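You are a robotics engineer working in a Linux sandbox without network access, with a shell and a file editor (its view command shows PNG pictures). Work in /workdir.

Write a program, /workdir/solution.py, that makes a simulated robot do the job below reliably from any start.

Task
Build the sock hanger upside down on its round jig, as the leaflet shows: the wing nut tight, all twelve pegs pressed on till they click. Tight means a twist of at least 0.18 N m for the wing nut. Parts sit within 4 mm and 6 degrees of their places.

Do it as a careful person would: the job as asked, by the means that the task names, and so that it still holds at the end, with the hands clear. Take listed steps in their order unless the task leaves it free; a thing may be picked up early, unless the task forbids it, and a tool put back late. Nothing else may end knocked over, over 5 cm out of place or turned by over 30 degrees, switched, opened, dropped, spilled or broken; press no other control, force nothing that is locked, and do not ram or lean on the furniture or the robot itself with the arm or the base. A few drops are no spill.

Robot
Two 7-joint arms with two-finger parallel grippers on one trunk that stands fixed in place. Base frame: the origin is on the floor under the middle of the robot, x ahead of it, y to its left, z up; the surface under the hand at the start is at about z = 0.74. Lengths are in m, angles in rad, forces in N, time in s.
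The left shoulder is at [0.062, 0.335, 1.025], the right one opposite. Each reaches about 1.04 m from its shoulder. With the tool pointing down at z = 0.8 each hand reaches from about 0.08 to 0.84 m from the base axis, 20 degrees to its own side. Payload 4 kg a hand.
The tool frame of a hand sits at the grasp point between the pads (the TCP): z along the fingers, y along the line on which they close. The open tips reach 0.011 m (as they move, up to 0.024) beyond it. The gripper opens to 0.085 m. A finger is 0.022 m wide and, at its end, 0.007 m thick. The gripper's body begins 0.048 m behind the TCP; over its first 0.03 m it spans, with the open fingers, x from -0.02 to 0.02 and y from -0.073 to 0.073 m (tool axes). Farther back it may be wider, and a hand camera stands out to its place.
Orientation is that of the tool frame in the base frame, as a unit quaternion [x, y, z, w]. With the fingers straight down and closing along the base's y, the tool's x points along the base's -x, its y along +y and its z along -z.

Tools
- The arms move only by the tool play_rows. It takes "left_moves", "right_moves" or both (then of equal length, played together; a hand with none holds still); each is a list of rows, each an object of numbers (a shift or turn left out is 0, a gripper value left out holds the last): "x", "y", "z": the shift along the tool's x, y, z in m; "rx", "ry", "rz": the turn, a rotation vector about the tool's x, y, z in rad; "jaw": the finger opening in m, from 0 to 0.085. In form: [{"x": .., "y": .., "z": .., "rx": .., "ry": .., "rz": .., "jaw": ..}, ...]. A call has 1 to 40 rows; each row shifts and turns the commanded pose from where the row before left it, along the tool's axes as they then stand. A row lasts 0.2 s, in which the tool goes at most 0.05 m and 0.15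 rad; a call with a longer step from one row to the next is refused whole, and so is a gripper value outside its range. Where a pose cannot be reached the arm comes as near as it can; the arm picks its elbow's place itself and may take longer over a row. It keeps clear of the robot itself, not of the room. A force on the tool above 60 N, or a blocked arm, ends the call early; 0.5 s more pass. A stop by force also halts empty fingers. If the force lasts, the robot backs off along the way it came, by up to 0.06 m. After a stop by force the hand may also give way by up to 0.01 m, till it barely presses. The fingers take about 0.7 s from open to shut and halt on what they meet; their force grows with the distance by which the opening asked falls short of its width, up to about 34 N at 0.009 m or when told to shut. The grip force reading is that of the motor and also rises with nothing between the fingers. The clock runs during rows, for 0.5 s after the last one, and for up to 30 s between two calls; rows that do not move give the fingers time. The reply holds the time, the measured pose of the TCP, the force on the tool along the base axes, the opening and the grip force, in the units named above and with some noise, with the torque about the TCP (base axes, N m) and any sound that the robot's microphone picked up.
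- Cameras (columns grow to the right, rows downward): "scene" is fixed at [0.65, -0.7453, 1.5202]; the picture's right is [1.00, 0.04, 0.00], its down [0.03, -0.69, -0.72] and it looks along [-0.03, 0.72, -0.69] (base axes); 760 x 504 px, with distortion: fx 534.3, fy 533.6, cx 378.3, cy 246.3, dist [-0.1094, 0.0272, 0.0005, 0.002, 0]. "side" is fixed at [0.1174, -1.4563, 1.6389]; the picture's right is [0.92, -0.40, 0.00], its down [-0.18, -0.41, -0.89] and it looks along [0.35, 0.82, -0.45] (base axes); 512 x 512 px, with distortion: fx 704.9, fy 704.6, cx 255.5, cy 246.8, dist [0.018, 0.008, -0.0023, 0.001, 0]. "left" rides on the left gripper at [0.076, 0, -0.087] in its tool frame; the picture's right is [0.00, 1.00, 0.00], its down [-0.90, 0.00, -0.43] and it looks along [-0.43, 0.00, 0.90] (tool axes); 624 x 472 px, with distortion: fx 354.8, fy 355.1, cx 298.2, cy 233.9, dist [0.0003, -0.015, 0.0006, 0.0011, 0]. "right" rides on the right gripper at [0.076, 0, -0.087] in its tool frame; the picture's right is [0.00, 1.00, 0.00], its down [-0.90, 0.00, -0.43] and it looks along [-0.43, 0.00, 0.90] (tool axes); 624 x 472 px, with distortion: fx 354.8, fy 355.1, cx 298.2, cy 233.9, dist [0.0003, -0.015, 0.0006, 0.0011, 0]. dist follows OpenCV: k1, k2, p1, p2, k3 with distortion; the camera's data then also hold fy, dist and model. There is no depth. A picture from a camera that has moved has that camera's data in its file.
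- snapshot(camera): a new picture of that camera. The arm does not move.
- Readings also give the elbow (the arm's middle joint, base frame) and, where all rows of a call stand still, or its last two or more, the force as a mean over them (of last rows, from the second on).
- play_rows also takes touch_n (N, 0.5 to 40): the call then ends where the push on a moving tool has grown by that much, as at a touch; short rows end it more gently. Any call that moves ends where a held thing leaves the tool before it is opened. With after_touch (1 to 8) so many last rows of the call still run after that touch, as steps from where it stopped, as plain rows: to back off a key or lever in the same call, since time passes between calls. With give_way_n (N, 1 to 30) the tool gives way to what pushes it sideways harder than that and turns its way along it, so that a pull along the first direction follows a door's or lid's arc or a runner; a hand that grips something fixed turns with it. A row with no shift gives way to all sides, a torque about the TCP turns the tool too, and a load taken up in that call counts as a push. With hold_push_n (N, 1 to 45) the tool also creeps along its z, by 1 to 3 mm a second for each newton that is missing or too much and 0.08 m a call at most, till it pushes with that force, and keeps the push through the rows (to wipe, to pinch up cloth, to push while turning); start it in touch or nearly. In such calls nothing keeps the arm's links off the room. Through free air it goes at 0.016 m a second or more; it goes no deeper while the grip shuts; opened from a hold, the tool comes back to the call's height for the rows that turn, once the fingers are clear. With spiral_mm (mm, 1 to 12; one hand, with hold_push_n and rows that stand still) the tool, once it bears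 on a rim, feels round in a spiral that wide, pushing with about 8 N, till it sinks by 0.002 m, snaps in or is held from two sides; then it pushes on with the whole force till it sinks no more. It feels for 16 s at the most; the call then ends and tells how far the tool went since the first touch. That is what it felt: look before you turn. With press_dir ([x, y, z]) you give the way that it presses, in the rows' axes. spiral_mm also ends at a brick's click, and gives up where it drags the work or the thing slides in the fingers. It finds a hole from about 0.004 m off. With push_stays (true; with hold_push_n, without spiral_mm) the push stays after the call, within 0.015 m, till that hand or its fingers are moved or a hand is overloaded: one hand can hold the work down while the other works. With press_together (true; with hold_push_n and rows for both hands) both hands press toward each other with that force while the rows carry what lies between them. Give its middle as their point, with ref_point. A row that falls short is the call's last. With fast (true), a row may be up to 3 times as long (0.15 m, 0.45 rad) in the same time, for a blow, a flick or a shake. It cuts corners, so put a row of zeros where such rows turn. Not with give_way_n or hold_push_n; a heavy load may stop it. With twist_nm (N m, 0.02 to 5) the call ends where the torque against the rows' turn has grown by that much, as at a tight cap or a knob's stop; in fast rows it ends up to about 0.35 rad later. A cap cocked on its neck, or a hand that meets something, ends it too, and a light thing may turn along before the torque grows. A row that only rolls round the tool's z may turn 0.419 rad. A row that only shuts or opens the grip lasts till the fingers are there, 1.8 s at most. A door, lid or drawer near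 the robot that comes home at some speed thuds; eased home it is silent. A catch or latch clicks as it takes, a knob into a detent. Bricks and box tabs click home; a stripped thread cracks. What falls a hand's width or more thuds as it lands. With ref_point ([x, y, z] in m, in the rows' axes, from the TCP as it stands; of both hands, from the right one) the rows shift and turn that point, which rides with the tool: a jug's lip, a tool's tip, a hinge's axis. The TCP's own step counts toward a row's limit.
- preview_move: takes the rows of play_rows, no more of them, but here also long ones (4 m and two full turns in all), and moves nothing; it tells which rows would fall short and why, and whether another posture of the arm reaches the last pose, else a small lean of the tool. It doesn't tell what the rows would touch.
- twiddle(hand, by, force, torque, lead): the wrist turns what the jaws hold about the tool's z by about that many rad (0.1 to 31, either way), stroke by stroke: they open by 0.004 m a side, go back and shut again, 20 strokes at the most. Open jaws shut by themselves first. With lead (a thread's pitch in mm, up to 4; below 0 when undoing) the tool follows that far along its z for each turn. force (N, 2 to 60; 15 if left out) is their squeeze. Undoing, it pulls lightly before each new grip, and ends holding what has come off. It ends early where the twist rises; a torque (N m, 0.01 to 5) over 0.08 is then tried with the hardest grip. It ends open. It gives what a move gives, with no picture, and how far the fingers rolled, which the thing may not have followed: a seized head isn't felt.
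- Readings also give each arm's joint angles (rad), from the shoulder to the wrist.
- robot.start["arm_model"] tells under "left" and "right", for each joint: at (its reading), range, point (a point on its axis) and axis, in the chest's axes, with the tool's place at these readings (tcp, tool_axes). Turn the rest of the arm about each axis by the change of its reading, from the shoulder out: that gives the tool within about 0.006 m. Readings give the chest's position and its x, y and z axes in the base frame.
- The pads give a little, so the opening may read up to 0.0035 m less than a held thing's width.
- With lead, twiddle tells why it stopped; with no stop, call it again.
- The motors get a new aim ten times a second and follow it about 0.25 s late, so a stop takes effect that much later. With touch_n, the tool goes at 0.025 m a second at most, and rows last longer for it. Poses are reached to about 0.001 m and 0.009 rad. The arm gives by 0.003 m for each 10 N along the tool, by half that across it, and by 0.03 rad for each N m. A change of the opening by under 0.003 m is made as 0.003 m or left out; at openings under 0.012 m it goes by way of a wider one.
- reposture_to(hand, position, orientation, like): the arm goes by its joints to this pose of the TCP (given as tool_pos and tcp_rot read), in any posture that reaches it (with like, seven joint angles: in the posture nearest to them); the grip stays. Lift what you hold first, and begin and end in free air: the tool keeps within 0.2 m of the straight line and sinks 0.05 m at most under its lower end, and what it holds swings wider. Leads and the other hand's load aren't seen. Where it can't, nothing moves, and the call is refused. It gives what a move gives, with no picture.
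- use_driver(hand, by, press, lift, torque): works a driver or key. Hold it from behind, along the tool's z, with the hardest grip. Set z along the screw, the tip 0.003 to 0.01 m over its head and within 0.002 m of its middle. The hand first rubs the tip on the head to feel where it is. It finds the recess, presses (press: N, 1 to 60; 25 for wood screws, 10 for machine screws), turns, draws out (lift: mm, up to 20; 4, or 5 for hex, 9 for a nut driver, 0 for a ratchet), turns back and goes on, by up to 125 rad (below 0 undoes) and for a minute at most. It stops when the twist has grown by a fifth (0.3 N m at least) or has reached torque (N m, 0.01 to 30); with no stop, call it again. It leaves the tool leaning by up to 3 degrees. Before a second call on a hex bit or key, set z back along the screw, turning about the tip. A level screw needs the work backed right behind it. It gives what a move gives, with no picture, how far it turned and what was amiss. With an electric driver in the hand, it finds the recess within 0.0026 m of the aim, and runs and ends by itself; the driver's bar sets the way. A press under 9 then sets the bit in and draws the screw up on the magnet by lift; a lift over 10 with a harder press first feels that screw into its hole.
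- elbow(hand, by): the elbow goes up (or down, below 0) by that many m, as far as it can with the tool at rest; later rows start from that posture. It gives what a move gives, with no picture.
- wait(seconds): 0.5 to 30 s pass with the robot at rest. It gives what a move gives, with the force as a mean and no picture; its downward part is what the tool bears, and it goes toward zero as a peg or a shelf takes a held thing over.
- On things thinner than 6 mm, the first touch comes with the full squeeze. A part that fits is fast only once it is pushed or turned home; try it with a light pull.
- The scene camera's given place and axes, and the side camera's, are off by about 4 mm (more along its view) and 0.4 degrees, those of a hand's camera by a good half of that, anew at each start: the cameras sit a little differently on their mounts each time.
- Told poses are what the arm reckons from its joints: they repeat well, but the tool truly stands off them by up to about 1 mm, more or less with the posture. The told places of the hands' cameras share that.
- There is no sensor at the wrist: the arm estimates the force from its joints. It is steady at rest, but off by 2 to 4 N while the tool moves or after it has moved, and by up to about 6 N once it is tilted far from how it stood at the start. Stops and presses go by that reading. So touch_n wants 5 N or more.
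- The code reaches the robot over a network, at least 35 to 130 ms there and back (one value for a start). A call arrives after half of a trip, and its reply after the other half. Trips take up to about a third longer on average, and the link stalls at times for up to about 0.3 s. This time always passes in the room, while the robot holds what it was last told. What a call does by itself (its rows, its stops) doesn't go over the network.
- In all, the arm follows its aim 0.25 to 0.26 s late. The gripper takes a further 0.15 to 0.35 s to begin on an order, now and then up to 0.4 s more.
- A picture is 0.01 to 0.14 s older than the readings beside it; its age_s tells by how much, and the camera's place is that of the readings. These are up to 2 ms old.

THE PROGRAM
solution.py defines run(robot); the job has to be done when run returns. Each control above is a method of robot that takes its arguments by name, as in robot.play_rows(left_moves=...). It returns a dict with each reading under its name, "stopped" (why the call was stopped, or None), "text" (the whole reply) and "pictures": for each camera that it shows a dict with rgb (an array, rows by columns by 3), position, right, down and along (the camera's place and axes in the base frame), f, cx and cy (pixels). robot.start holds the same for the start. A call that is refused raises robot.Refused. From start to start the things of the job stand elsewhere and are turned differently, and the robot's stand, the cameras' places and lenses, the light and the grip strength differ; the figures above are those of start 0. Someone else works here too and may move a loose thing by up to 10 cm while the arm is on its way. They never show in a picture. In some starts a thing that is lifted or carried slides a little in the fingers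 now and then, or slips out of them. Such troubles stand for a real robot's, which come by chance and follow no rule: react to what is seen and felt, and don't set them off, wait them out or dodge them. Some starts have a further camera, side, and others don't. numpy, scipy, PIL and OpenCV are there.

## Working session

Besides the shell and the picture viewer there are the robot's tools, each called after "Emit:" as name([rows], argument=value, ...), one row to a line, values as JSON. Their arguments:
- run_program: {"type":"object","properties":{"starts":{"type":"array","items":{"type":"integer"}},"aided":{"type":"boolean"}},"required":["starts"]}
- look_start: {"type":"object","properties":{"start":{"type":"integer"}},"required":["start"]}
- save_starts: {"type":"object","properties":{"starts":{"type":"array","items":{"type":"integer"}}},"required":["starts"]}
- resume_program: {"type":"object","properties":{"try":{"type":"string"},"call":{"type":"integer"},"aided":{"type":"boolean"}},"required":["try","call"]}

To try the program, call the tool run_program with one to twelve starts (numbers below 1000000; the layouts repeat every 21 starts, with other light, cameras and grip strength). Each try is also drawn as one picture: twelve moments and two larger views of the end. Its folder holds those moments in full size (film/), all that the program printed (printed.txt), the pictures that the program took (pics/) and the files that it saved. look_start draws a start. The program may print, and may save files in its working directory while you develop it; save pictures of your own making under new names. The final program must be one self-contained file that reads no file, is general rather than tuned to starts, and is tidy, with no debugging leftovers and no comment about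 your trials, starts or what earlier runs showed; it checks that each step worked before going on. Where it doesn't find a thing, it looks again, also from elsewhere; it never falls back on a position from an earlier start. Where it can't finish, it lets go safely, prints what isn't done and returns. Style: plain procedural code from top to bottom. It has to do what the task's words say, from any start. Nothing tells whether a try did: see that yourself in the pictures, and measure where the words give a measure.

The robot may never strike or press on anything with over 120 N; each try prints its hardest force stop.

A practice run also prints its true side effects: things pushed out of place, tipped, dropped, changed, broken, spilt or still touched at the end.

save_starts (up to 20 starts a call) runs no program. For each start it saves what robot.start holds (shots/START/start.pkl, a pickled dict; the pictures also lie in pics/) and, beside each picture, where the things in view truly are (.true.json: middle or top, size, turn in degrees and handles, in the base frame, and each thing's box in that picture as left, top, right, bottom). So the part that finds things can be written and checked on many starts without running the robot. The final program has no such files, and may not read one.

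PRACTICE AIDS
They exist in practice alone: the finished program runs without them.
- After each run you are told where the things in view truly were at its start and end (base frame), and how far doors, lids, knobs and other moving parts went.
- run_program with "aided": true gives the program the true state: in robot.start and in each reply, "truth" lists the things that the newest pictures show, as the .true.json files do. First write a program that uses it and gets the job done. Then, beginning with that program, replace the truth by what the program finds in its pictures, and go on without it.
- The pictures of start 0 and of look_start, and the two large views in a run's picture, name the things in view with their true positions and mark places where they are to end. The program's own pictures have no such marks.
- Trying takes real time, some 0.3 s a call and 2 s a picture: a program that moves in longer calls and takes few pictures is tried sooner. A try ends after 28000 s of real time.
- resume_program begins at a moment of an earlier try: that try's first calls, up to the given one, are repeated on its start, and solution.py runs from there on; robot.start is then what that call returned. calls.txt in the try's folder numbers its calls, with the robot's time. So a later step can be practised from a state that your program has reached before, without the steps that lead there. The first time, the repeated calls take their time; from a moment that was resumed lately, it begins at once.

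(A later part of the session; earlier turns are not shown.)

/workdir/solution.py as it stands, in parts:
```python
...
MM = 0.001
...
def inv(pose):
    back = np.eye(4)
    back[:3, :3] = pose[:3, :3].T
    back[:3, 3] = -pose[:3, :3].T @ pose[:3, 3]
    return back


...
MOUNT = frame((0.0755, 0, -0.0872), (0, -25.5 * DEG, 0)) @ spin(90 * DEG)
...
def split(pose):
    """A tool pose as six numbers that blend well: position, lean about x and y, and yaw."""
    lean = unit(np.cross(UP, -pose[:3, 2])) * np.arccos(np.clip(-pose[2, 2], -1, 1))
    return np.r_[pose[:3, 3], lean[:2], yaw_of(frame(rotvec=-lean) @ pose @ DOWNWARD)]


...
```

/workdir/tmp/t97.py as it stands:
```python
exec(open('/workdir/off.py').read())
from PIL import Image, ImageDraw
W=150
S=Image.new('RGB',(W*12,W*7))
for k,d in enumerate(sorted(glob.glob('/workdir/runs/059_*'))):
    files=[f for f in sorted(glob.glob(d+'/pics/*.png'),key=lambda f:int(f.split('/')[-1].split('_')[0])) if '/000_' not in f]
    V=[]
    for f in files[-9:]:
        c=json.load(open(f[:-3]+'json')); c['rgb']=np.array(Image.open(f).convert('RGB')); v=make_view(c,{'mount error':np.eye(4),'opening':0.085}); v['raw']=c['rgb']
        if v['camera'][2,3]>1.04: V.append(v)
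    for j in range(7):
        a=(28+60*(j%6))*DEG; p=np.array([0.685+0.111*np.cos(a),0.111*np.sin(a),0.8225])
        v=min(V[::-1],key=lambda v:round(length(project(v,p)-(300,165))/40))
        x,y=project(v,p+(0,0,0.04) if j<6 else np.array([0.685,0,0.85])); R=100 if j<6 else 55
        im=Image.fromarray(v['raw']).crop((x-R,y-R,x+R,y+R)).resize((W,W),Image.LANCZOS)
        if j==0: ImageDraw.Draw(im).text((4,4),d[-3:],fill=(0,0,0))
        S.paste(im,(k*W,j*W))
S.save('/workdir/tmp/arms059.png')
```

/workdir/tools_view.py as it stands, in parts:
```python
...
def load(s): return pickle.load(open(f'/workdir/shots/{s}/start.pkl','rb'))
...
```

Emit:
run_program(starts=[169,170,171,172,173,174,175,176,177,178,179,180])

```text
start 169: the program ran to its end; ended at 1683 s after 801 calls; force stops 0; side effects: none; picture: runs/062_start169/film.png
truly, at the start (base frame, m): hanger arm middle [0.53, 0.277, 0.75], turned 83.0 degrees; hanger arm middle [0.592, 0.237, 0.75], turned 93.0 degrees; hanger arm middle [0.631, 0.308, 0.75], turned 84.0 degrees; hanger arm middle [0.688, 0.231, 0.75], turned 87.0 degrees; hanger arm middle [0.723, 0.25, 0.75], turned 89.0 degrees; hanger arm middle [0.778, 0.25, 0.75], turned 89.0 degrees; hub cover middle [0.759, -0.192, 0.744], turned -67.0 degrees; hanger peg middle [0.555, -0.218, 0.784], turned -90.0 degrees; hanger peg middle [0.555, -0.266, 0.784], turned -90.0 degrees; hanger peg middle [0.555, -0.314, 0.784], turned -90.0 degrees; hanger peg middle [0.555, -0.362, 0.784], turned -90.0 degrees; hanger peg middle [0.61, -0.218, 0.784], turned -90.0 degrees; hanger peg middle [0.61, -0.266, 0.784], turned -90.0 degrees; hanger peg middle [0.61, -0.314, 0.784], turned -90.0 degrees; hanger peg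 middle [0.61, -0.362, 0.784], turned -90.0 degrees; hanger peg middle [0.665, -0.218, 0.784], turned -90.0 degrees
truly, at the end (base frame, m): hanger arm middle [0.758, 0.039, 0.833], turned 28.0 degrees; hanger arm middle [0.617, 0.045, 0.833], turned 147.0 degrees; hanger arm middle [0.754, -0.043, 0.833], turned -32.0 degrees; hanger arm middle [0.689, 0.082, 0.833], turned 87.0 degrees; hanger arm middle [0.612, -0.037, 0.833], turned -153.0 degrees; hanger arm middle [0.681, -0.081, 0.833], turned -93.0 degrees; hub cover middle [0.685, 0.0, 0.838], turned 35.0 degrees; hanger peg middle [0.756, -0.044, 0.868], turned 148.0 degrees; hanger peg middle [0.61, -0.037, 0.868], turned -154.0 degrees; hanger peg middle [0.8, -0.072, 0.868], turned -32.0 degrees; hanger peg middle [0.563, -0.061, 0.868], turned -154.0 degrees; hanger peg middle [0.689, 0.084, 0.868], turned -93.0 degrees; hanger peg middle [0.681, -0.083, 0.868], turned -93.0 degrees; hanger peg middle [0.692, 0.136, 0.868], turned -92.0 degrees; hanger peg middle [0.678, -0.135, 0.868], turned 86.0 degrees; hanger peg middle [0.759, 0.039, 0.868], turned 28.0 degrees

start 170: the program ran to its end; ended at 1687 s after 831 calls; force stops 0; side effects: none; picture: runs/062_start170/film.png
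truly, at the start (base frame, m): hanger arm middle [0.518, 0.229, 0.75], turned 86.0 degrees; hanger arm middle [0.573, 0.322, 0.75], turned 78.0 degrees; hanger arm middle [0.628, 0.229, 0.75], turned 94.0 degrees; hanger arm middle [0.68, 0.275, 0.75], turned 96.0 degrees; hanger arm middle [0.812, 0.186, 0.75], turned 87.0 degrees; hanger arm middle [0.754, 0.213, 0.75], turned 88.0 degrees; hub cover middle [0.838, -0.168, 0.744], turned -75.0 degrees; hanger peg middle [0.555, -0.218, 0.784], turned -90.0 degrees; hanger peg middle [0.555, -0.266, 0.784], turned -90.0 degrees; hanger peg middle [0.555, -0.314, 0.784], turned -90.0 degrees; hanger peg middle [0.555, -0.362, 0.784], turned -90.0 degrees; hanger peg middle [0.61, -0.218, 0.784], turned -90.0 degrees; hanger peg middle [0.61, -0.266, 0.784], turned -90.0 degrees; hanger peg middle [0.61, -0.314, 0.784], turned -90.0 degrees; hanger peg middle [0.61, -0.362, 0.784], turned -90.0 degrees; hanger peg middle [0.665, -0.218, 0.784], turned -90.0 degrees
truly, at the end (base frame, m): hanger arm middle [0.682, -0.082, 0.833], turned -92.0 degrees; hanger arm middle [0.754, -0.045, 0.833], turned -33.0 degrees; hanger arm middle [0.612, -0.038, 0.833], turned -153.0 degrees; hanger arm middle [0.617, 0.044, 0.833], turned 146.0 degrees; hanger arm middle [0.759, 0.037, 0.833], turned 27.0 degrees; hanger arm middle [0.69, 0.081, 0.833], turned 87.0 degrees; hub cover middle [0.686, -0.001, 0.838], turned -108.0 degrees; hanger peg middle [0.755, -0.046, 0.868], turned -34.0 degrees; hanger peg middle [0.682, -0.085, 0.868], turned 87.0 degrees; hanger peg middle [0.693, 0.136, 0.869], turned 88.0 degrees; hanger peg middle [0.68, -0.137, 0.868], turned -93.0 degrees; hanger peg middle [0.69, 0.083, 0.868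], turned 87.0 degrees; hanger peg middle [0.615, 0.045, 0.868], turned 147.0 degrees; hanger peg middle [0.807, 0.061, 0.868], turned -153.0 degrees; hanger peg middle [0.572, 0.074, 0.868], turned -33.0 degrees; hanger peg middle [0.76, 0.038, 0.868], turned 26.0 degrees

start 171: the program ran to its end; ended at 1262 s after 696 calls; force stops 0; side effects: none; picture: runs/062_start171/film.png
truly, at the start (base frame, m): hanger arm middle [0.515, 0.312, 0.75], turned 90.0 degrees; hanger arm middle [0.568, 0.305, 0.75], turned 83.0 degrees; hanger arm middle [0.616, 0.309, 0.75], turned 89.0 degrees; hanger arm middle [0.67, 0.318, 0.75], turned 83.0 degrees; hanger arm middle [0.831, 0.271, 0.75], turned 105.0 degrees; hanger arm middle [0.745, 0.285, 0.75], turned 70.0 degrees; hub cover middle [0.737, -0.178, 0.744], turned -65.0 degrees; hanger peg middle [0.555, -0.218, 0.784], turned -90.0 degrees; hanger peg middle [0.555, -0.266, 0.784], turned -90.0 degrees; hanger peg middle [0.555, -0.314, 0.784], turned -90.0 degrees; hanger peg middle [0.555, -0.362, 0.784], turned -90.0 degrees; hanger peg middle [0.61, -0.218, 0.784], turned -90.0 degrees; hanger peg middle [0.61, -0.266, 0.784], turned -90.0 degrees; hanger peg middle [0.61, -0.314, 0.784], turned -90.0 degrees; hanger peg middle [0.61, -0.362, 0.784], turned -90.0 degrees; hanger peg middle [0.665, -0.218, 0.784], turned -90.0 degrees
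truly, at the end (base frame, m): hanger arm middle [0.613, -0.04, 0.833], turned -152.0 degrees; hanger arm middle [0.689, 0.08, 0.833], turned 87.0 degrees; hanger arm middle [0.758, 0.035, 0.833], turned 27.0 degrees; hanger arm middle [0.681, -0.084, 0.833], turned -93.0 degrees; hanger arm middle [0.616, 0.043, 0.833], turned 147.0 degrees; hanger arm middle [0.754, -0.047, 0.833], turned -33.0 degrees; hub cover middle [0.685, -0.002, 0.838], turned -130.0 degrees; hanger peg middle [0.755, -0.048, 0.868], turned 147.0 degrees; hanger peg middle [0.611, -0.041, 0.868], turned 28.0 degrees; hanger peg middle [0.799, -0.076, 0.868], turned 147.0 degrees; hanger peg middle [0.564, -0.065, 0.868], turned -152.0 degrees; hanger peg middle [0.689, 0.082, 0.868], turned -92.0 degrees; hanger peg middle [0.681, -0.086, 0.868], turned 87.0 degrees; hanger peg middle [0.692, 0.134, 0.868], turned 87.0 degrees; hanger peg middle [0.678, -0.138, 0.868], turned 87.0 degrees; hanger peg middle [0.76, 0.036, 0.868], turned 27.0 degrees

start 172: the program ran to its end; ended at 1324 s after 679 calls; force stops 0; side effects: none; picture: runs/062_start172/film.png
truly, at the start (base frame, m): hanger arm middle [0.539, 0.296, 0.75], turned 90.0 degrees; hanger arm middle [0.589, 0.294, 0.75], turned 85.0 degrees; hanger arm middle [0.636, 0.302, 0.75], turned 85.0 degrees; hanger arm middle [0.687, 0.317, 0.75], turned 89.0 degrees; hanger arm middle [0.73, 0.326, 0.75], turned 85.0 degrees; hanger arm middle [0.811, 0.302, 0.75], turned 72.0 degrees; hub cover middle [0.82, -0.169, 0.744], turned -90.0 degrees; hanger peg middle [0.555, -0.218, 0.784], turned -90.0 degrees; hanger peg middle [0.555, -0.266, 0.784], turned -90.0 degrees; hanger peg middle [0.555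, -0.314, 0.784], turned -90.0 degrees; hanger peg middle [0.555, -0.362, 0.784], turned -90.0 degrees; hanger peg middle [0.61, -0.218, 0.784], turned -90.0 degrees; hanger peg middle [0.61, -0.266, 0.784], turned -90.0 degrees; hanger peg middle [0.61, -0.314, 0.784], turned -90.0 degrees; hanger peg middle [0.61, -0.362, 0.784], turned -90.0 degrees; hanger peg middle [0.665, -0.218, 0.784], turned -90.0 degrees
truly, at the end (base frame, m): hanger arm middle [0.613, -0.039, 0.833], turned -151.0 degrees; hanger arm middle [0.754, -0.042, 0.833], turned -31.0 degrees; hanger arm middle [0.685, 0.082, 0.833], turned 90.0 degrees; hanger arm middle [0.757, 0.039, 0.833], turned 28.0 degrees; hanger arm middle [0.683, -0.081, 0.833], turned -91.0 degrees; hanger arm middle [0.615, 0.044, 0.833], turned 148.0 degrees; hub cover middle [0.685, 0.0, 0.838], turned -120.0 degrees; hanger peg middle [0.756, -0.043, 0.868], turned 148.0 degrees; hanger peg middle [0.611, -0.04, 0.868], turned -151.0 degrees; hanger peg middle [0.686, 0.136, 0.868], turned -90.0 degrees; hanger peg middle [0.565, -0.066, 0.868], turned 29.0 degrees; hanger peg middle [0.685, 0.084, 0.868], turned -90.0 degrees; hanger peg middle [0.683, -0.083, 0.868], turned 89.0 degrees; hanger peg middle [0.8, -0.07, 0.868], turned -32.0 degrees; hanger peg middle [0.569, 0.073, 0.868], turned -32.0 degrees; hanger peg middle [0.759, 0.04, 0.868], turned 28.0 degrees

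start 173: the program ran to its end; ended at 1345 s after 716 calls; force stops 0; side effects: none; picture: runs/062_start173/film.png
truly, at the start (base frame, m): hanger arm middle [0.526, 0.302, 0.75], turned 80.0 degrees; hanger arm middle [0.59, 0.331, 0.75], turned 93.0 degrees; hanger arm middle [0.637, 0.245, 0.75], turned 86.0 degrees; hanger arm middle [0.684, 0.295, 0.75], turned 93.0 degrees; hanger arm middle [0.743, 0.271, 0.75], turned 89.0 degrees; hanger arm middle [0.841, 0.308, 0.75], turned 90.0 degrees; hub cover middle [0.763, -0.203, 0.744], turned -103.0 degrees; hanger peg middle [0.555, -0.218, 0.784], turned -90.0 degrees; hanger peg middle [0.555, -0.266, 0.784], turned -90.0 degrees; hanger peg middle [0.555, -0.314, 0.784], turned -90.0 degrees; hanger peg middle [0.555, -0.362, 0.784], turned -90.0 degrees; hanger peg middle [0.61, -0.218, 0.784], turned -90.0 degrees; hanger peg middle [0.61, -0.266, 0.784], turned -90.0 degrees; hanger peg middle [0.61, -0.314, 0.784], turned -90.0 degrees; hanger peg middle [0.61, -0.362, 0.784], turned -90.0 degrees; hanger peg middle [0.665, -0.218, 0.784], turned -90.0 degrees
truly, at the end (base frame, m): hanger arm middle [0.757, 0.042, 0.833], turned 29.0 degrees; hanger arm middle [0.683, -0.08, 0.833], turned -92.0 degrees; hanger arm middle [0.688, 0.083, 0.833], turned 88.0 degrees; hanger arm middle [0.755, -0.042, 0.833], turned -32.0 degrees; hanger arm middle [0.614, -0.038, 0.833], turned -151.0 degrees; hanger arm middle [0.616, 0.045, 0.833], turned 148.0 degrees; hub cover middle [0.685, 0.002, 0.838], turned -20.0 degrees; hanger peg middle [0.757, -0.043, 0.868], turned 148.0 degrees; hanger peg middle [0.612, -0.039, 0.868], turned -151.0 degrees; hanger peg middle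 [0.801, -0.07, 0.868], turned 148.0 degrees; hanger peg middle [0.566, -0.064, 0.868], turned -151.0 degrees; hanger peg middle [0.688, 0.085, 0.868], turned -92.0 degrees; hanger peg middle [0.683, -0.082, 0.868], turned 89.0 degrees; hanger peg middle [0.69, 0.138, 0.868], turned -91.0 degrees; hanger peg middle [0.682, -0.134, 0.868], turned 88.0 degrees; hanger peg middle [0.759, 0.042, 0.868], turned -151.0 degrees

start 174: the program ran to its end; ended at 1393 s after 727 calls; force stops 0; side effects: none; picture: runs/062_start174/film.png
truly, at the start (base frame, m): hanger arm middle [0.54, 0.313, 0.75], turned 89.0 degrees; hanger arm middle [0.584, 0.286, 0.75], turned 91.0 degrees; hanger arm middle [0.627, 0.301, 0.75], turned 86.0 degrees; hanger arm middle [0.684, 0.302, 0.75], turned 94.0 degrees; hanger arm middle [0.825, 0.249, 0.75], turned 97.0 degrees; hanger arm middle [0.744, 0.207, 0.75], turned 91.0 degrees; hub cover middle [0.782, -0.238, 0.744], turned -96.0 degrees; hanger peg middle [0.555, -0.218, 0.784], turned -90.0 degrees; hanger peg middle [0.555, -0.266, 0.784], turned -90.0 degrees; hanger peg middle [0.555, -0.314, 0.784], turned -90.0 degrees; hanger peg middle [0.555, -0.362, 0.784], turned -90.0 degrees; hanger peg middle [0.61, -0.218, 0.784], turned -90.0 degrees; hanger peg middle [0.61, -0.266, 0.784], turned -90.0 degrees; hanger peg middle [0.61, -0.314, 0.784], turned -90.0 degrees; hanger peg middle [0.61, -0.362, 0.784], turned -90.0 degrees; hanger peg middle [0.665, -0.218, 0.784], turned -90.0 degrees
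truly, at the end (base frame, m): hanger arm middle [0.68, -0.084, 0.833], turned -93.0 degrees; hanger arm middle [0.753, -0.047, 0.833], turned -33.0 degrees; hanger arm middle [0.612, -0.039, 0.833], turned -153.0 degrees; hanger arm middle [0.758, 0.035, 0.833], turned 26.0 degrees; hanger arm middle [0.616, 0.043, 0.833], turned 147.0 degrees; hanger arm middle [0.689, 0.08, 0.833], turned 87.0 degrees; hub cover middle [0.685, -0.001, 0.838], turned -42.0 degrees; hanger peg middle [0.755, -0.048, 0.868], turned 147.0 degrees; hanger peg middle [0.61, -0.039, 0.868], turned -153.0 degrees; hanger peg middle [0.798, -0.076, 0.868], turned -33.0 degrees; hanger peg middle [0.563, -0.063, 0.868], turned -153.0 degrees; hanger peg middle [0.689, 0.082, 0.868], turned 87.0 degrees; hanger peg middle [0.68, -0.086, 0.868], turned 87.0 degrees; hanger peg middle [0.692, 0.134, 0.868], turned 87.0 degrees; hanger peg middle [0.677, -0.137, 0.868], turned -93.0 degrees; hanger peg middle [0.76, 0.036, 0.868], turned 26.0 degrees

start 175: the program ran to its end; ended at 1132 s after 628 calls; force stops 0; side effects: none; picture: runs/062_start175/film.png
truly, at the start (base frame, m): hanger arm middle [0.518, 0.2, 0.75], turned 96.0 degrees; hanger arm middle [0.588, 0.227, 0.75], turned 90.0 degrees; hanger arm middle [0.633, 0.303, 0.75], turned 98.0 degrees; hanger arm middle [0.69, 0.199, 0.75], turned 87.0 degrees; hanger arm middle [0.732, 0.204, 0.75], turned 93.0 degrees; hanger arm middle [0.843, 0.28, 0.75], turned 96.0 degrees; hub cover middle [0.75, -0.22, 0.744], turned -110.0 degrees; hanger peg middle [0.555, -0.218, 0.784], turned -90.0 degrees; hanger peg middle [0.555, -0.266, 0.784], turned -90.0 degrees; hanger peg middle [0.555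, -0.314, 0.784], turned -90.0 degrees; hanger peg middle [0.555, -0.362, 0.784], turned -90.0 degrees; hanger peg middle [0.61, -0.218, 0.784], turned -90.0 degrees; hanger peg middle [0.61, -0.266, 0.784], turned -90.0 degrees; hanger peg middle [0.61, -0.314, 0.784], turned -90.0 degrees; hanger peg middle [0.61, -0.362, 0.784], turned -90.0 degrees; hanger peg middle [0.665, -0.218, 0.784], turned -90.0 degrees
truly, at the end (base frame, m): hanger arm middle [0.755, -0.04, 0.833], turned -30.0 degrees; hanger arm middle [0.614, 0.045, 0.833], turned 148.0 degrees; hanger arm middle [0.756, 0.041, 0.833], turned 29.0 degrees; hanger arm middle [0.686, 0.083, 0.833], turned 89.0 degrees; hanger arm middle [0.612, -0.038, 0.833], turned -152.0 degrees; hanger arm middle [0.683, -0.08, 0.833], turned -91.0 degrees; hub cover middle [0.684, 0.001, 0.838], turned -27.0 degrees; hanger peg middle [0.686, 0.085, 0.868], turned -91.0 degrees; hanger peg middle [0.61, -0.038, 0.868], turned -151.0 degrees; hanger peg middle [0.686, 0.137, 0.868], turned -90.0 degrees; hanger peg middle [0.564, -0.063, 0.869], turned 28.0 degrees; hanger peg middle [0.757, -0.041, 0.868], turned 150.0 degrees; hanger peg middle [0.683, -0.082, 0.868], turned 89.0 degrees; hanger peg middle [0.802, -0.067, 0.868], turned 149.0 degrees; hanger peg middle [0.568, 0.073, 0.868], turned -32.0 degrees; hanger peg middle [0.758, 0.042, 0.868], turned 29.0 degrees

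start 176: the program ran to its end; ended at 1302 s after 650 calls; force stops 0; side effects: none; picture: runs/062_start176/film.png
truly, at the start (base frame, m): hanger arm middle [0.535, 0.233, 0.75], turned 93.0 degrees; hanger arm middle [0.581, 0.279, 0.75], turned 89.0 degrees; hanger arm middle [0.638, 0.25, 0.75], turned 90.0 degrees; hanger arm middle [0.684, 0.248, 0.75], turned 99.0 degrees; hanger arm middle [0.856, 0.159, 0.75], turned 109.0 degrees; hanger arm middle [0.758, 0.259, 0.75], turned 89.0 degrees; hub cover middle [0.819, -0.248, 0.744], turned -72.0 degrees; hanger peg middle [0.555, -0.218, 0.784], turned -90.0 degrees; hanger peg middle [0.555, -0.266, 0.784], turned -90.0 degrees; hanger peg middle [0.555, -0.314, 0.784], turned -90.0 degrees; hanger peg middle [0.555, -0.362, 0.784], turned -90.0 degrees; hanger peg middle [0.61, -0.218, 0.784], turned -90.0 degrees; hanger peg middle [0.61, -0.266, 0.784], turned -90.0 degrees; hanger peg middle [0.61, -0.314, 0.784], turned -90.0 degrees; hanger peg middle [0.61, -0.362, 0.784], turned -90.0 degrees; hanger peg middle [0.665, -0.218, 0.784], turned -90.0 degrees
truly, at the end (base frame, m): hanger arm middle [0.684, -0.079, 0.833], turned -91.0 degrees; hanger arm middle [0.613, -0.036, 0.833], turned -151.0 degrees; hanger arm middle [0.757, 0.043, 0.833], turned 29.0 degrees; hanger arm middle [0.755, -0.04, 0.833], turned -32.0 degrees; hanger arm middle [0.616, 0.046, 0.833], turned 147.0 degrees; hanger arm middle [0.688, 0.084, 0.833], turned 88.0 degrees; hub cover middle [0.685, 0.003, 0.838], turned -14.0 degrees; hanger peg middle [0.757, -0.042, 0.868], turned 149.0 degrees; hanger peg middle [0.611, -0.037, 0.868], turned 29.0 degrees; hanger peg middle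 [0.69, 0.138, 0.868], turned 89.0 degrees; hanger peg middle [0.565, -0.062, 0.868], turned -152.0 degrees; hanger peg middle [0.688, 0.086, 0.868], turned -93.0 degrees; hanger peg middle [0.684, -0.081, 0.868], turned 89.0 degrees; hanger peg middle [0.801, -0.069, 0.868], turned -32.0 degrees; hanger peg middle [0.571, 0.076, 0.868], turned 147.0 degrees; hanger peg middle [0.759, 0.044, 0.868], turned -150.0 degrees

start 177: the program ran to its end; ended at 1282 s after 687 calls; force stops 0; side effects: none; picture: runs/062_start177/film.png
truly, at the start (base frame, m): hanger arm middle [0.523, 0.225, 0.75], turned 82.0 degrees; hanger arm middle [0.581, 0.253, 0.75], turned 100.0 degrees; hanger arm middle [0.63, 0.256, 0.75], turned 84.0 degrees; hanger arm middle [0.685, 0.303, 0.75], turned 95.0 degrees; hanger arm middle [0.833, 0.213, 0.75], turned 88.0 degrees; hanger arm middle [0.914, 0.22, 0.75], turned 109.0 degrees; hub cover middle [0.746, -0.211, 0.744], turned -94.0 degrees; hanger peg middle [0.555, -0.218, 0.784], turned -90.0 degrees; hanger peg middle [0.555, -0.266, 0.784], turned -90.0 degrees; hanger peg middle [0.555, -0.314, 0.784], turned -90.0 degrees; hanger peg middle [0.555, -0.362, 0.784], turned -90.0 degrees; hanger peg middle [0.61, -0.218, 0.784], turned -90.0 degrees; hanger peg middle [0.61, -0.266, 0.784], turned -90.0 degrees; hanger peg middle [0.61, -0.314, 0.784], turned -90.0 degrees; hanger peg middle [0.61, -0.362, 0.784], turned -90.0 degrees; hanger peg middle [0.665, -0.218, 0.784], turned -90.0 degrees
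truly, at the end (base frame, m): hanger arm middle [0.755, -0.043, 0.833], turned -32.0 degrees; hanger arm middle [0.613, -0.038, 0.833], turned -152.0 degrees; hanger arm middle [0.688, 0.082, 0.833], turned 88.0 degrees; hanger arm middle [0.758, 0.038, 0.833], turned 28.0 degrees; hanger arm middle [0.682, -0.082, 0.833], turned -92.0 degrees; hanger arm middle [0.616, 0.044, 0.833], turned 148.0 degrees; hub cover middle [0.685, 0.0, 0.838], turned -40.0 degrees; hanger peg middle [0.757, -0.044, 0.868], turned 149.0 degrees; hanger peg middle [0.611, -0.039, 0.868], turned -152.0 degrees; hanger peg middle [0.69, 0.135, 0.868], turned 89.0 degrees; hanger peg middle [0.565, -0.063, 0.868], turned 28.0 degrees; hanger peg middle [0.688, 0.084, 0.868], turned -91.0 degrees; hanger peg middle [0.682, -0.084, 0.868], turned 88.0 degrees; hanger peg middle [0.802, -0.071, 0.868], turned 148.0 degrees; hanger peg middle [0.571, 0.073, 0.868], turned -32.0 degrees; hanger peg middle [0.76, 0.039, 0.868], turned 28.0 degrees

start 178: the program ran to its end; ended at 1272 s after 705 calls; force stops 0; side effects: none; picture: runs/062_start178/film.png
truly, at the start (base frame, m): hanger arm middle [0.512, 0.281, 0.75], turned 97.0 degrees; hanger arm middle [0.584, 0.262, 0.75], turned 81.0 degrees; hanger arm middle [0.637, 0.308, 0.75], turned 94.0 degrees; hanger arm middle [0.685, 0.314, 0.75], turned 87.0 degrees; hanger arm middle [0.811, 0.203, 0.75], turned 88.0 degrees; hanger arm middle [0.752, 0.328, 0.75], turned 92.0 degrees; hub cover middle [0.846, -0.107, 0.744], turned -73.0 degrees; hanger peg middle [0.555, -0.218, 0.784], turned -90.0 degrees; hanger peg middle [0.555, -0.266, 0.784], turned -90.0 degrees; hanger peg middle [0.555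, -0.314, 0.784], turned -90.0 degrees; hanger peg middle [0.555, -0.362, 0.784], turned -90.0 degrees; hanger peg middle [0.61, -0.218, 0.784], turned -90.0 degrees; hanger peg middle [0.61, -0.266, 0.784], turned -90.0 degrees; hanger peg middle [0.61, -0.314, 0.784], turned -90.0 degrees; hanger peg middle [0.61, -0.362, 0.784], turned -90.0 degrees; hanger peg middle [0.665, -0.218, 0.784], turned -90.0 degrees
truly, at the end (base frame, m): hanger arm middle [0.689, 0.081, 0.833], turned 87.0 degrees; hanger arm middle [0.754, -0.046, 0.833], turned -33.0 degrees; hanger arm middle [0.758, 0.036, 0.833], turned 27.0 degrees; hanger arm middle [0.681, -0.083, 0.833], turned -93.0 degrees; hanger arm middle [0.616, 0.043, 0.833], turned 147.0 degrees; hanger arm middle [0.612, -0.038, 0.833], turned -153.0 degrees; hub cover middle [0.685, -0.001, 0.838], turned 15.0 degrees; hanger peg middle [0.755, -0.047, 0.868], turned 146.0 degrees; hanger peg middle [0.61, -0.039, 0.868], turned -153.0 degrees; hanger peg middle [0.691, 0.135, 0.868], turned 88.0 degrees; hanger peg middle [0.564, -0.063, 0.868], turned -153.0 degrees; hanger peg middle [0.689, 0.083, 0.868], turned -91.0 degrees; hanger peg middle [0.681, -0.085, 0.868], turned -92.0 degrees; hanger peg middle [0.799, -0.075, 0.868], turned 147.0 degrees; hanger peg middle [0.678, -0.137, 0.868], turned 87.0 degrees; hanger peg middle [0.76, 0.037, 0.868], turned -153.0 degrees

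start 179: the program ran to its end; ended at 1601 s after 827 calls; force stops 0; side effects: none; picture: runs/062_start179/film.png
truly, at the start (base frame, m): hanger arm middle [0.524, 0.25, 0.75], turned 83.0 degrees; hanger arm middle [0.579, 0.256, 0.75], turned 96.0 degrees; hanger arm middle [0.636, 0.216, 0.75], turned 85.0 degrees; hanger arm middle [0.684, 0.273, 0.75], turned 92.0 degrees; hanger arm middle [0.726, 0.254, 0.75], turned 82.0 degrees; hanger arm middle [0.836, 0.307, 0.75], turned 55.0 degrees; hub cover middle [0.783, -0.205, 0.744], turned -119.0 degrees; hanger peg middle [0.555, -0.218, 0.784], turned -90.0 degrees; hanger peg middle [0.555, -0.266, 0.784], turned -90.0 degrees; hanger peg middle [0.555, -0.314, 0.784], turned -90.0 degrees; hanger peg middle [0.555, -0.362, 0.784], turned -90.0 degrees; hanger peg middle [0.61, -0.218, 0.784], turned -90.0 degrees; hanger peg middle [0.61, -0.266, 0.784], turned -90.0 degrees; hanger peg middle [0.61, -0.314, 0.784], turned -90.0 degrees; hanger peg middle [0.61, -0.362, 0.784], turned -90.0 degrees; hanger peg middle [0.665, -0.218, 0.784], turned -90.0 degrees
truly, at the end (base frame, m): hanger arm middle [0.756, -0.041, 0.833], turned -30.0 degrees; hanger arm middle [0.614, -0.04, 0.833], turned -151.0 degrees; hanger arm middle [0.684, -0.081, 0.833], turned -91.0 degrees; hanger arm middle [0.615, 0.043, 0.833], turned 149.0 degrees; hanger arm middle [0.686, 0.082, 0.833], turned 89.0 degrees; hanger arm middle [0.757, 0.04, 0.833], turned 28.0 degrees; hub cover middle [0.685, 0.001, 0.838], turned -66.0 degrees; hanger peg middle [0.757, -0.042, 0.868], turned 150.0 degrees; hanger peg middle [0.612, -0.041, 0.868], turned -151.0 degrees; hanger peg middle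 [0.802, -0.068, 0.868], turned -31.0 degrees; hanger peg middle [0.567, -0.066, 0.868], turned 30.0 degrees; hanger peg middle [0.686, 0.084, 0.868], turned 90.0 degrees; hanger peg middle [0.684, -0.083, 0.868], turned 89.0 degrees; hanger peg middle [0.687, 0.136, 0.868], turned -90.0 degrees; hanger peg middle [0.569, 0.071, 0.868], turned -31.0 degrees; hanger peg middle [0.759, 0.041, 0.868], turned 28.0 degrees

start 180: the program ran to its end; ended at 1302 s after 677 calls; force stops 0; side effects: none; picture: runs/062_start180/film.png
truly, at the start (base frame, m): hanger arm middle [0.522, 0.28, 0.75], turned 91.0 degrees; hanger arm middle [0.57, 0.232, 0.75], turned 79.0 degrees; hanger arm middle [0.627, 0.244, 0.75], turned 88.0 degrees; hanger arm middle [0.674, 0.235, 0.75], turned 79.0 degrees; hanger arm middle [0.831, 0.178, 0.75], turned 74.0 degrees; hanger arm middle [0.75, 0.278, 0.75], turned 64.0 degrees; hub cover middle [0.873, -0.162, 0.744], turned -80.0 degrees; hanger peg middle [0.555, -0.218, 0.784], turned -90.0 degrees; hanger peg middle [0.555, -0.266, 0.784], turned -90.0 degrees; hanger peg middle [0.555, -0.314, 0.784], turned -90.0 degrees; hanger peg middle [0.555, -0.362, 0.784], turned -90.0 degrees; hanger peg middle [0.61, -0.218, 0.784], turned -90.0 degrees; hanger peg middle [0.61, -0.266, 0.784], turned -90.0 degrees; hanger peg middle [0.61, -0.314, 0.784], turned -90.0 degrees; hanger peg middle [0.61, -0.362, 0.784], turned -90.0 degrees; hanger peg middle [0.665, -0.218, 0.784], turned -90.0 degrees
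truly, at the end (base frame, m): hanger arm middle [0.682, -0.081, 0.833], turned -92.0 degrees; hanger arm middle [0.754, -0.042, 0.833], turned -31.0 degrees; hanger arm middle [0.611, -0.038, 0.833], turned -153.0 degrees; hanger arm middle [0.687, 0.082, 0.833], turned 88.0 degrees; hanger arm middle [0.615, 0.043, 0.833], turned 149.0 degrees; hanger arm middle [0.757, 0.038, 0.833], turned 28.0 degrees; hub cover middle [0.684, 0.0, 0.838], turned -49.0 degrees; hanger peg middle [0.756, -0.043, 0.868], turned 149.0 degrees; hanger peg middle [0.61, -0.038, 0.868], turned -153.0 degrees; hanger peg middle [0.563, -0.062, 0.868], turned -153.0 degrees; hanger peg middle [0.568, 0.071, 0.868], turned 149.0 degrees; hanger peg middle [0.687, 0.084, 0.868], turned -91.0 degrees; hanger peg middle [0.682, -0.083, 0.868], turned 88.0 degrees; hanger peg middle [0.8, -0.07, 0.868], turned -32.0 degrees; hanger peg middle [0.68, -0.135, 0.868], turned 88.0 degrees; hanger peg middle [0.759, 0.039, 0.868], turned -152.0 degrees
```

```bash
cd /workdir && cmp solution.py runs/062_start180/solution.py && echo "tested file = final file"; cat runs/062_*/printed.txt | wc -c; sed 's/059/062/g' tmp/t97.py > tmp/t100.py && python tmp/t100.py; cat > tmp/t101.py <<'EOF'
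exec(open('/workdir/off.py').read())
for d in sorted(glob.glob('/workdir/runs/062_*')):
    files=[f for f in sorted(glob.glob(d+'/pics/*.png'),key=lambda f:int(f.split('/')[-1].split('_')[0])) if '/000_' not in f]
    calls=[int(l.split()[0]) for l in open(d+'/calls.txt') if 'snapshot' in l]
    R=[]
    for n,f in zip(calls,files):
        c=json.load(open(f[:-3]+'json')); T=np.eye(4); T[:3,:3]=np.array([c['right'],c['down'],c['along']]).T; T[:3,3]=c['position']
        R.append((n,f.split('/')[-1][:5],((T@inv(MOUNT))[:3,3]/MM).round().astype(int).tolist(),abs(c['right'][2])>0.36))
    print(d[-3:]); i=12
    while i<len(R)-2:
        if R[i][3] and R[i+2][3]:
            j=i
            while j<len(R)-2 and R[j][3] and R[j+2][3]: j+=3
            k=i-1; over=R[k][2][2]>945 and R[k-1][2][2]>945
            if over: k-=2
            print('   before',R[k][:3],'gap',R[k+1][0]-R[k][0],'look_over' if over else '','| hunts',(j-i)//3,R[i+1][1],'| after',R[j][:3]); i=j
        else: i+=1
EOF
python tmp/t101.py
```

```text
tested file = final file
0
169
   before (141, '170_l', [722, 294, 816]) gap 2  | hunts 1 174_l | after (149, '179_l', [710, 294, 816])
   before (168, '200_r', [754, -184, 813]) gap 11 look_over | hunts 1 218_r | after (189, '223_r', [756, -205, 812])
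   before (209, '244_r', [856, -320, 809]) gap 10  | hunts 1 257_r | after (225, '262_r', [807, -370, 835])
   before (225, '262_r', [807, -370, 835]) gap 5  | hunts 1 269_r | after (236, '274_r', [778, -368, 817])
   before (236, '274_r', [778, -368, 817]) gap 12  | hunts 1 288_r | after (254, '293_r', [760, -385, 814])
   before (254, '293_r', [760, -385, 814]) gap 12  | hunts 1 307_r | after (272, '312_r', [758, -371, 800])
   before (272, '312_r', [758, -371, 800]) gap 12  | hunts 1 326_r | after (290, '331_r', [751, -317, 815])
170
   before (116, '140_l', [741, -31, 857]) gap 7 look_over | hunts 1 155_l | after (133, '161_l', [566, 295, 817])
   before (133, '161_l', [566, 295, 817]) gap 2  | hunts 3 165_l | after (153, '184_l', [622, 356, 817])
   before (562, '613_r', [666, -281, 868]) gap 12 look_over | hunts 2 632_r | after (590, '642_r', [612, -281, 868])
   before (767, '823_r', [751, -223, 806]) gap 12  | hunts 1 838_r | after (785, '842_r', [714, -408, 792])
171
172
   before (30, '041_l', [633, 275, 816]) gap 2  | hunts 2 046_l | after (44, '059_l', [657, 214, 817])
   before (150, '177_l', [721, 315, 817]) gap 2  | hunts 1 181_l | after (158, '186_l', [715, 318, 818])
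173
   before (157, '189_r', [758, -194, 814]) gap 10 look_over | hunts 1 206_r | after (177, '211_r', [755, -194, 813])
   before (551, '606_r', [667, -279, 862]) gap 11 look_over | hunts 1 624_r | after (572, '628_r', [699, -315, 851])
174
   before (88, '108_l', [626, 271, 816]) gap 2  | hunts 2 113_l | after (102, '125_l', [711, 244, 818])
175
176
   before (89, '111_l', [534, 263, 819]) gap 2  | hunts 1 116_l | after (97, '121_l', [538, 205, 815])
   before (147, '176_l', [730, 312, 817]) gap 2  | hunts 1 181_l | after (155, '186_l', [739, 317, 816])
177
178
179
   before (30, '040_l', [632, 205, 817]) gap 10 look_over | hunts 1 059_l | after (50, '065_l', [725, 244, 817])
   before (108, '131_l', [671, 185, 827]) gap 8  | hunts 1 142_l | after (122, '147_l', [670, 189, 817])
   before (131, '157_l', [622, 34, 894]) gap 7 look_over | hunts 1 171_l | after (148, '176_l', [683, 263, 818])
   before (168, '197_l', [724, 313, 816]) gap 12  | hunts 1 212_l | after (186, '217_l', [809, 268, 810])
180
   before (501, '552_r', [556, -280, 862]) gap 11 look_over | hunts 1 569_r | after (522, '574_r', [665, -328, 862])
   before (587, '641_r', [733, -324, 816]) gap 12  | hunts 3 655_r | after (617, '672_r', [746, -384, 817])
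   before (617, '672_r', [746, -384, 817]) gap 10  | hunts 1 685_r | after (633, '689_r', [697, -338, 801])
```

View /workdir/tmp/arms062.png

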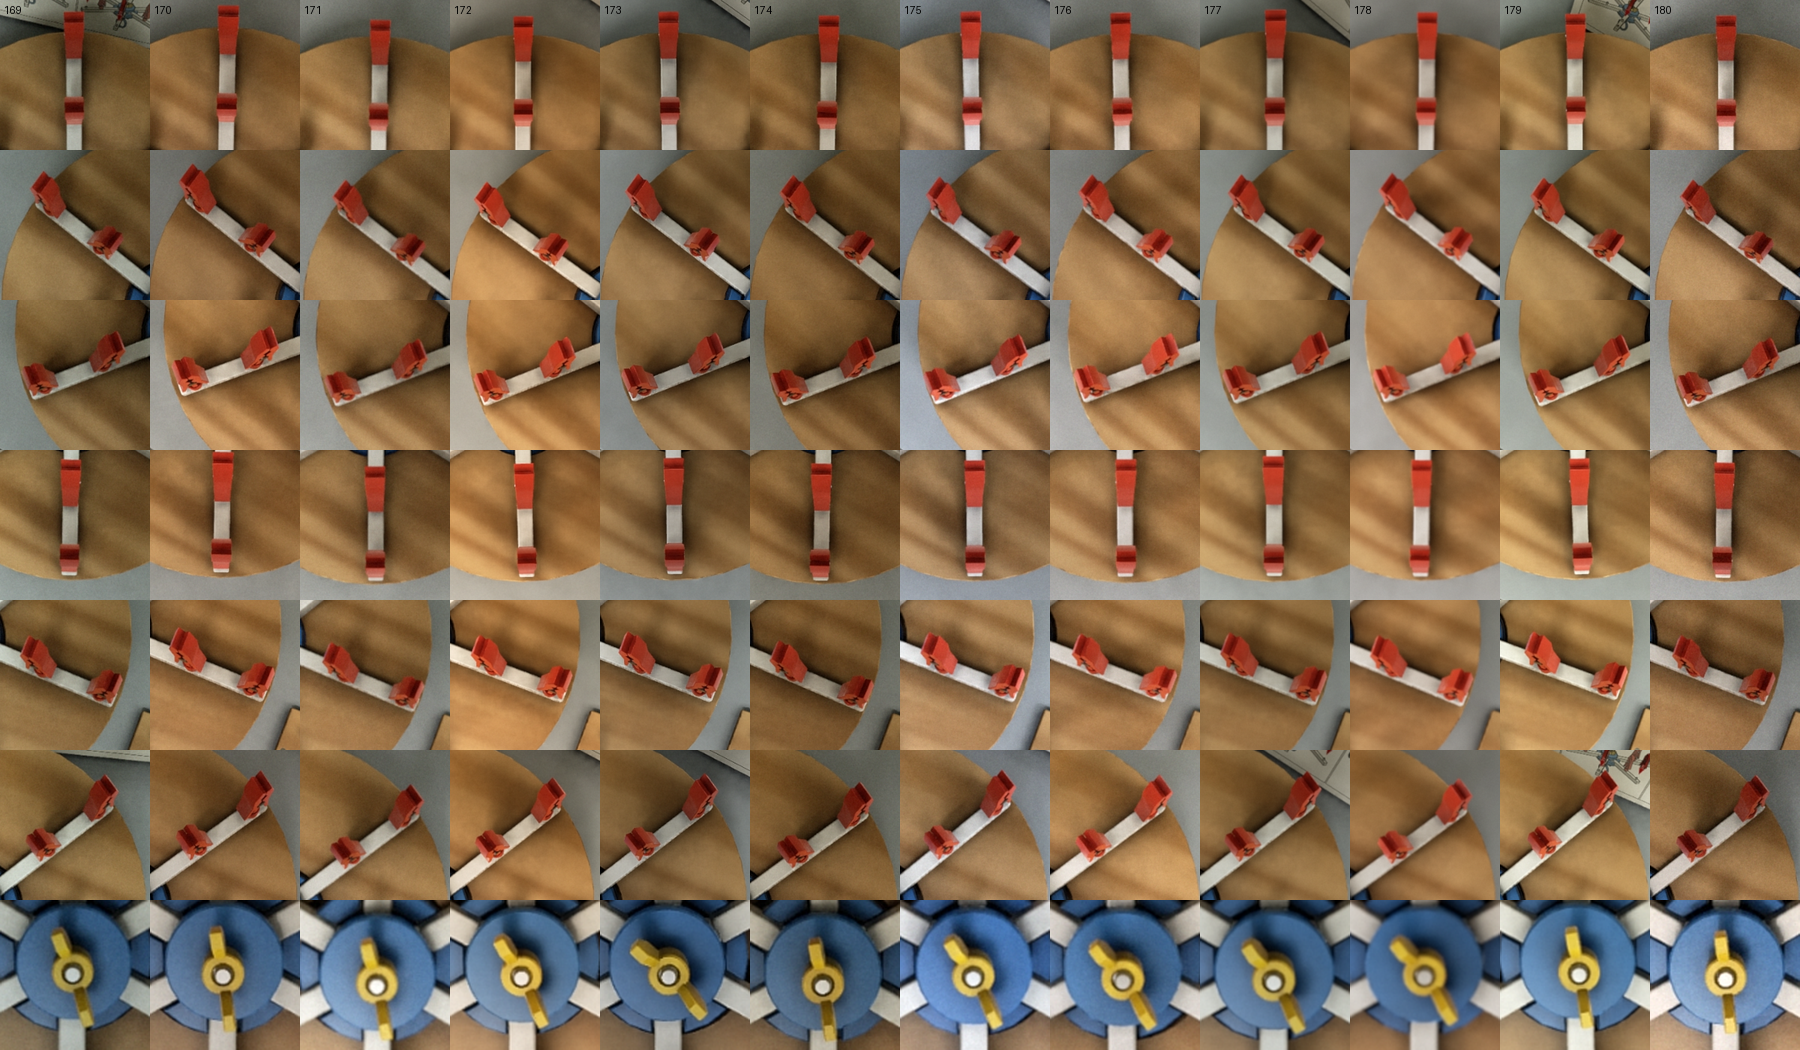

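```bash
cd /workdir && cmp solution.py tmp/solution_062.py && echo SAME && python -c "import ast;ast.parse(open('solution.py').read());print('parses')" && wc -l solution.py && grep -nE "open\(|imwrite|imread|pickle|truth|np\.save|np\.load|DEBUG|dbg" solution.py; grep -n "print(" solution.py
```

```text
SAME
parses
1695 solution.py
479:def footprint(body, pose, size):
512:        inside = footprint(part["body"], spin(turn) @ centred, size)
1615:            print("Not done: a peg could not be set in line with its arm.")
1664:        print("Not done: an arm could not be set straight on the hub.")
1692:        print(f"Stopped, because {trouble}. Not fitted: {', '.join(undone)}.")
```

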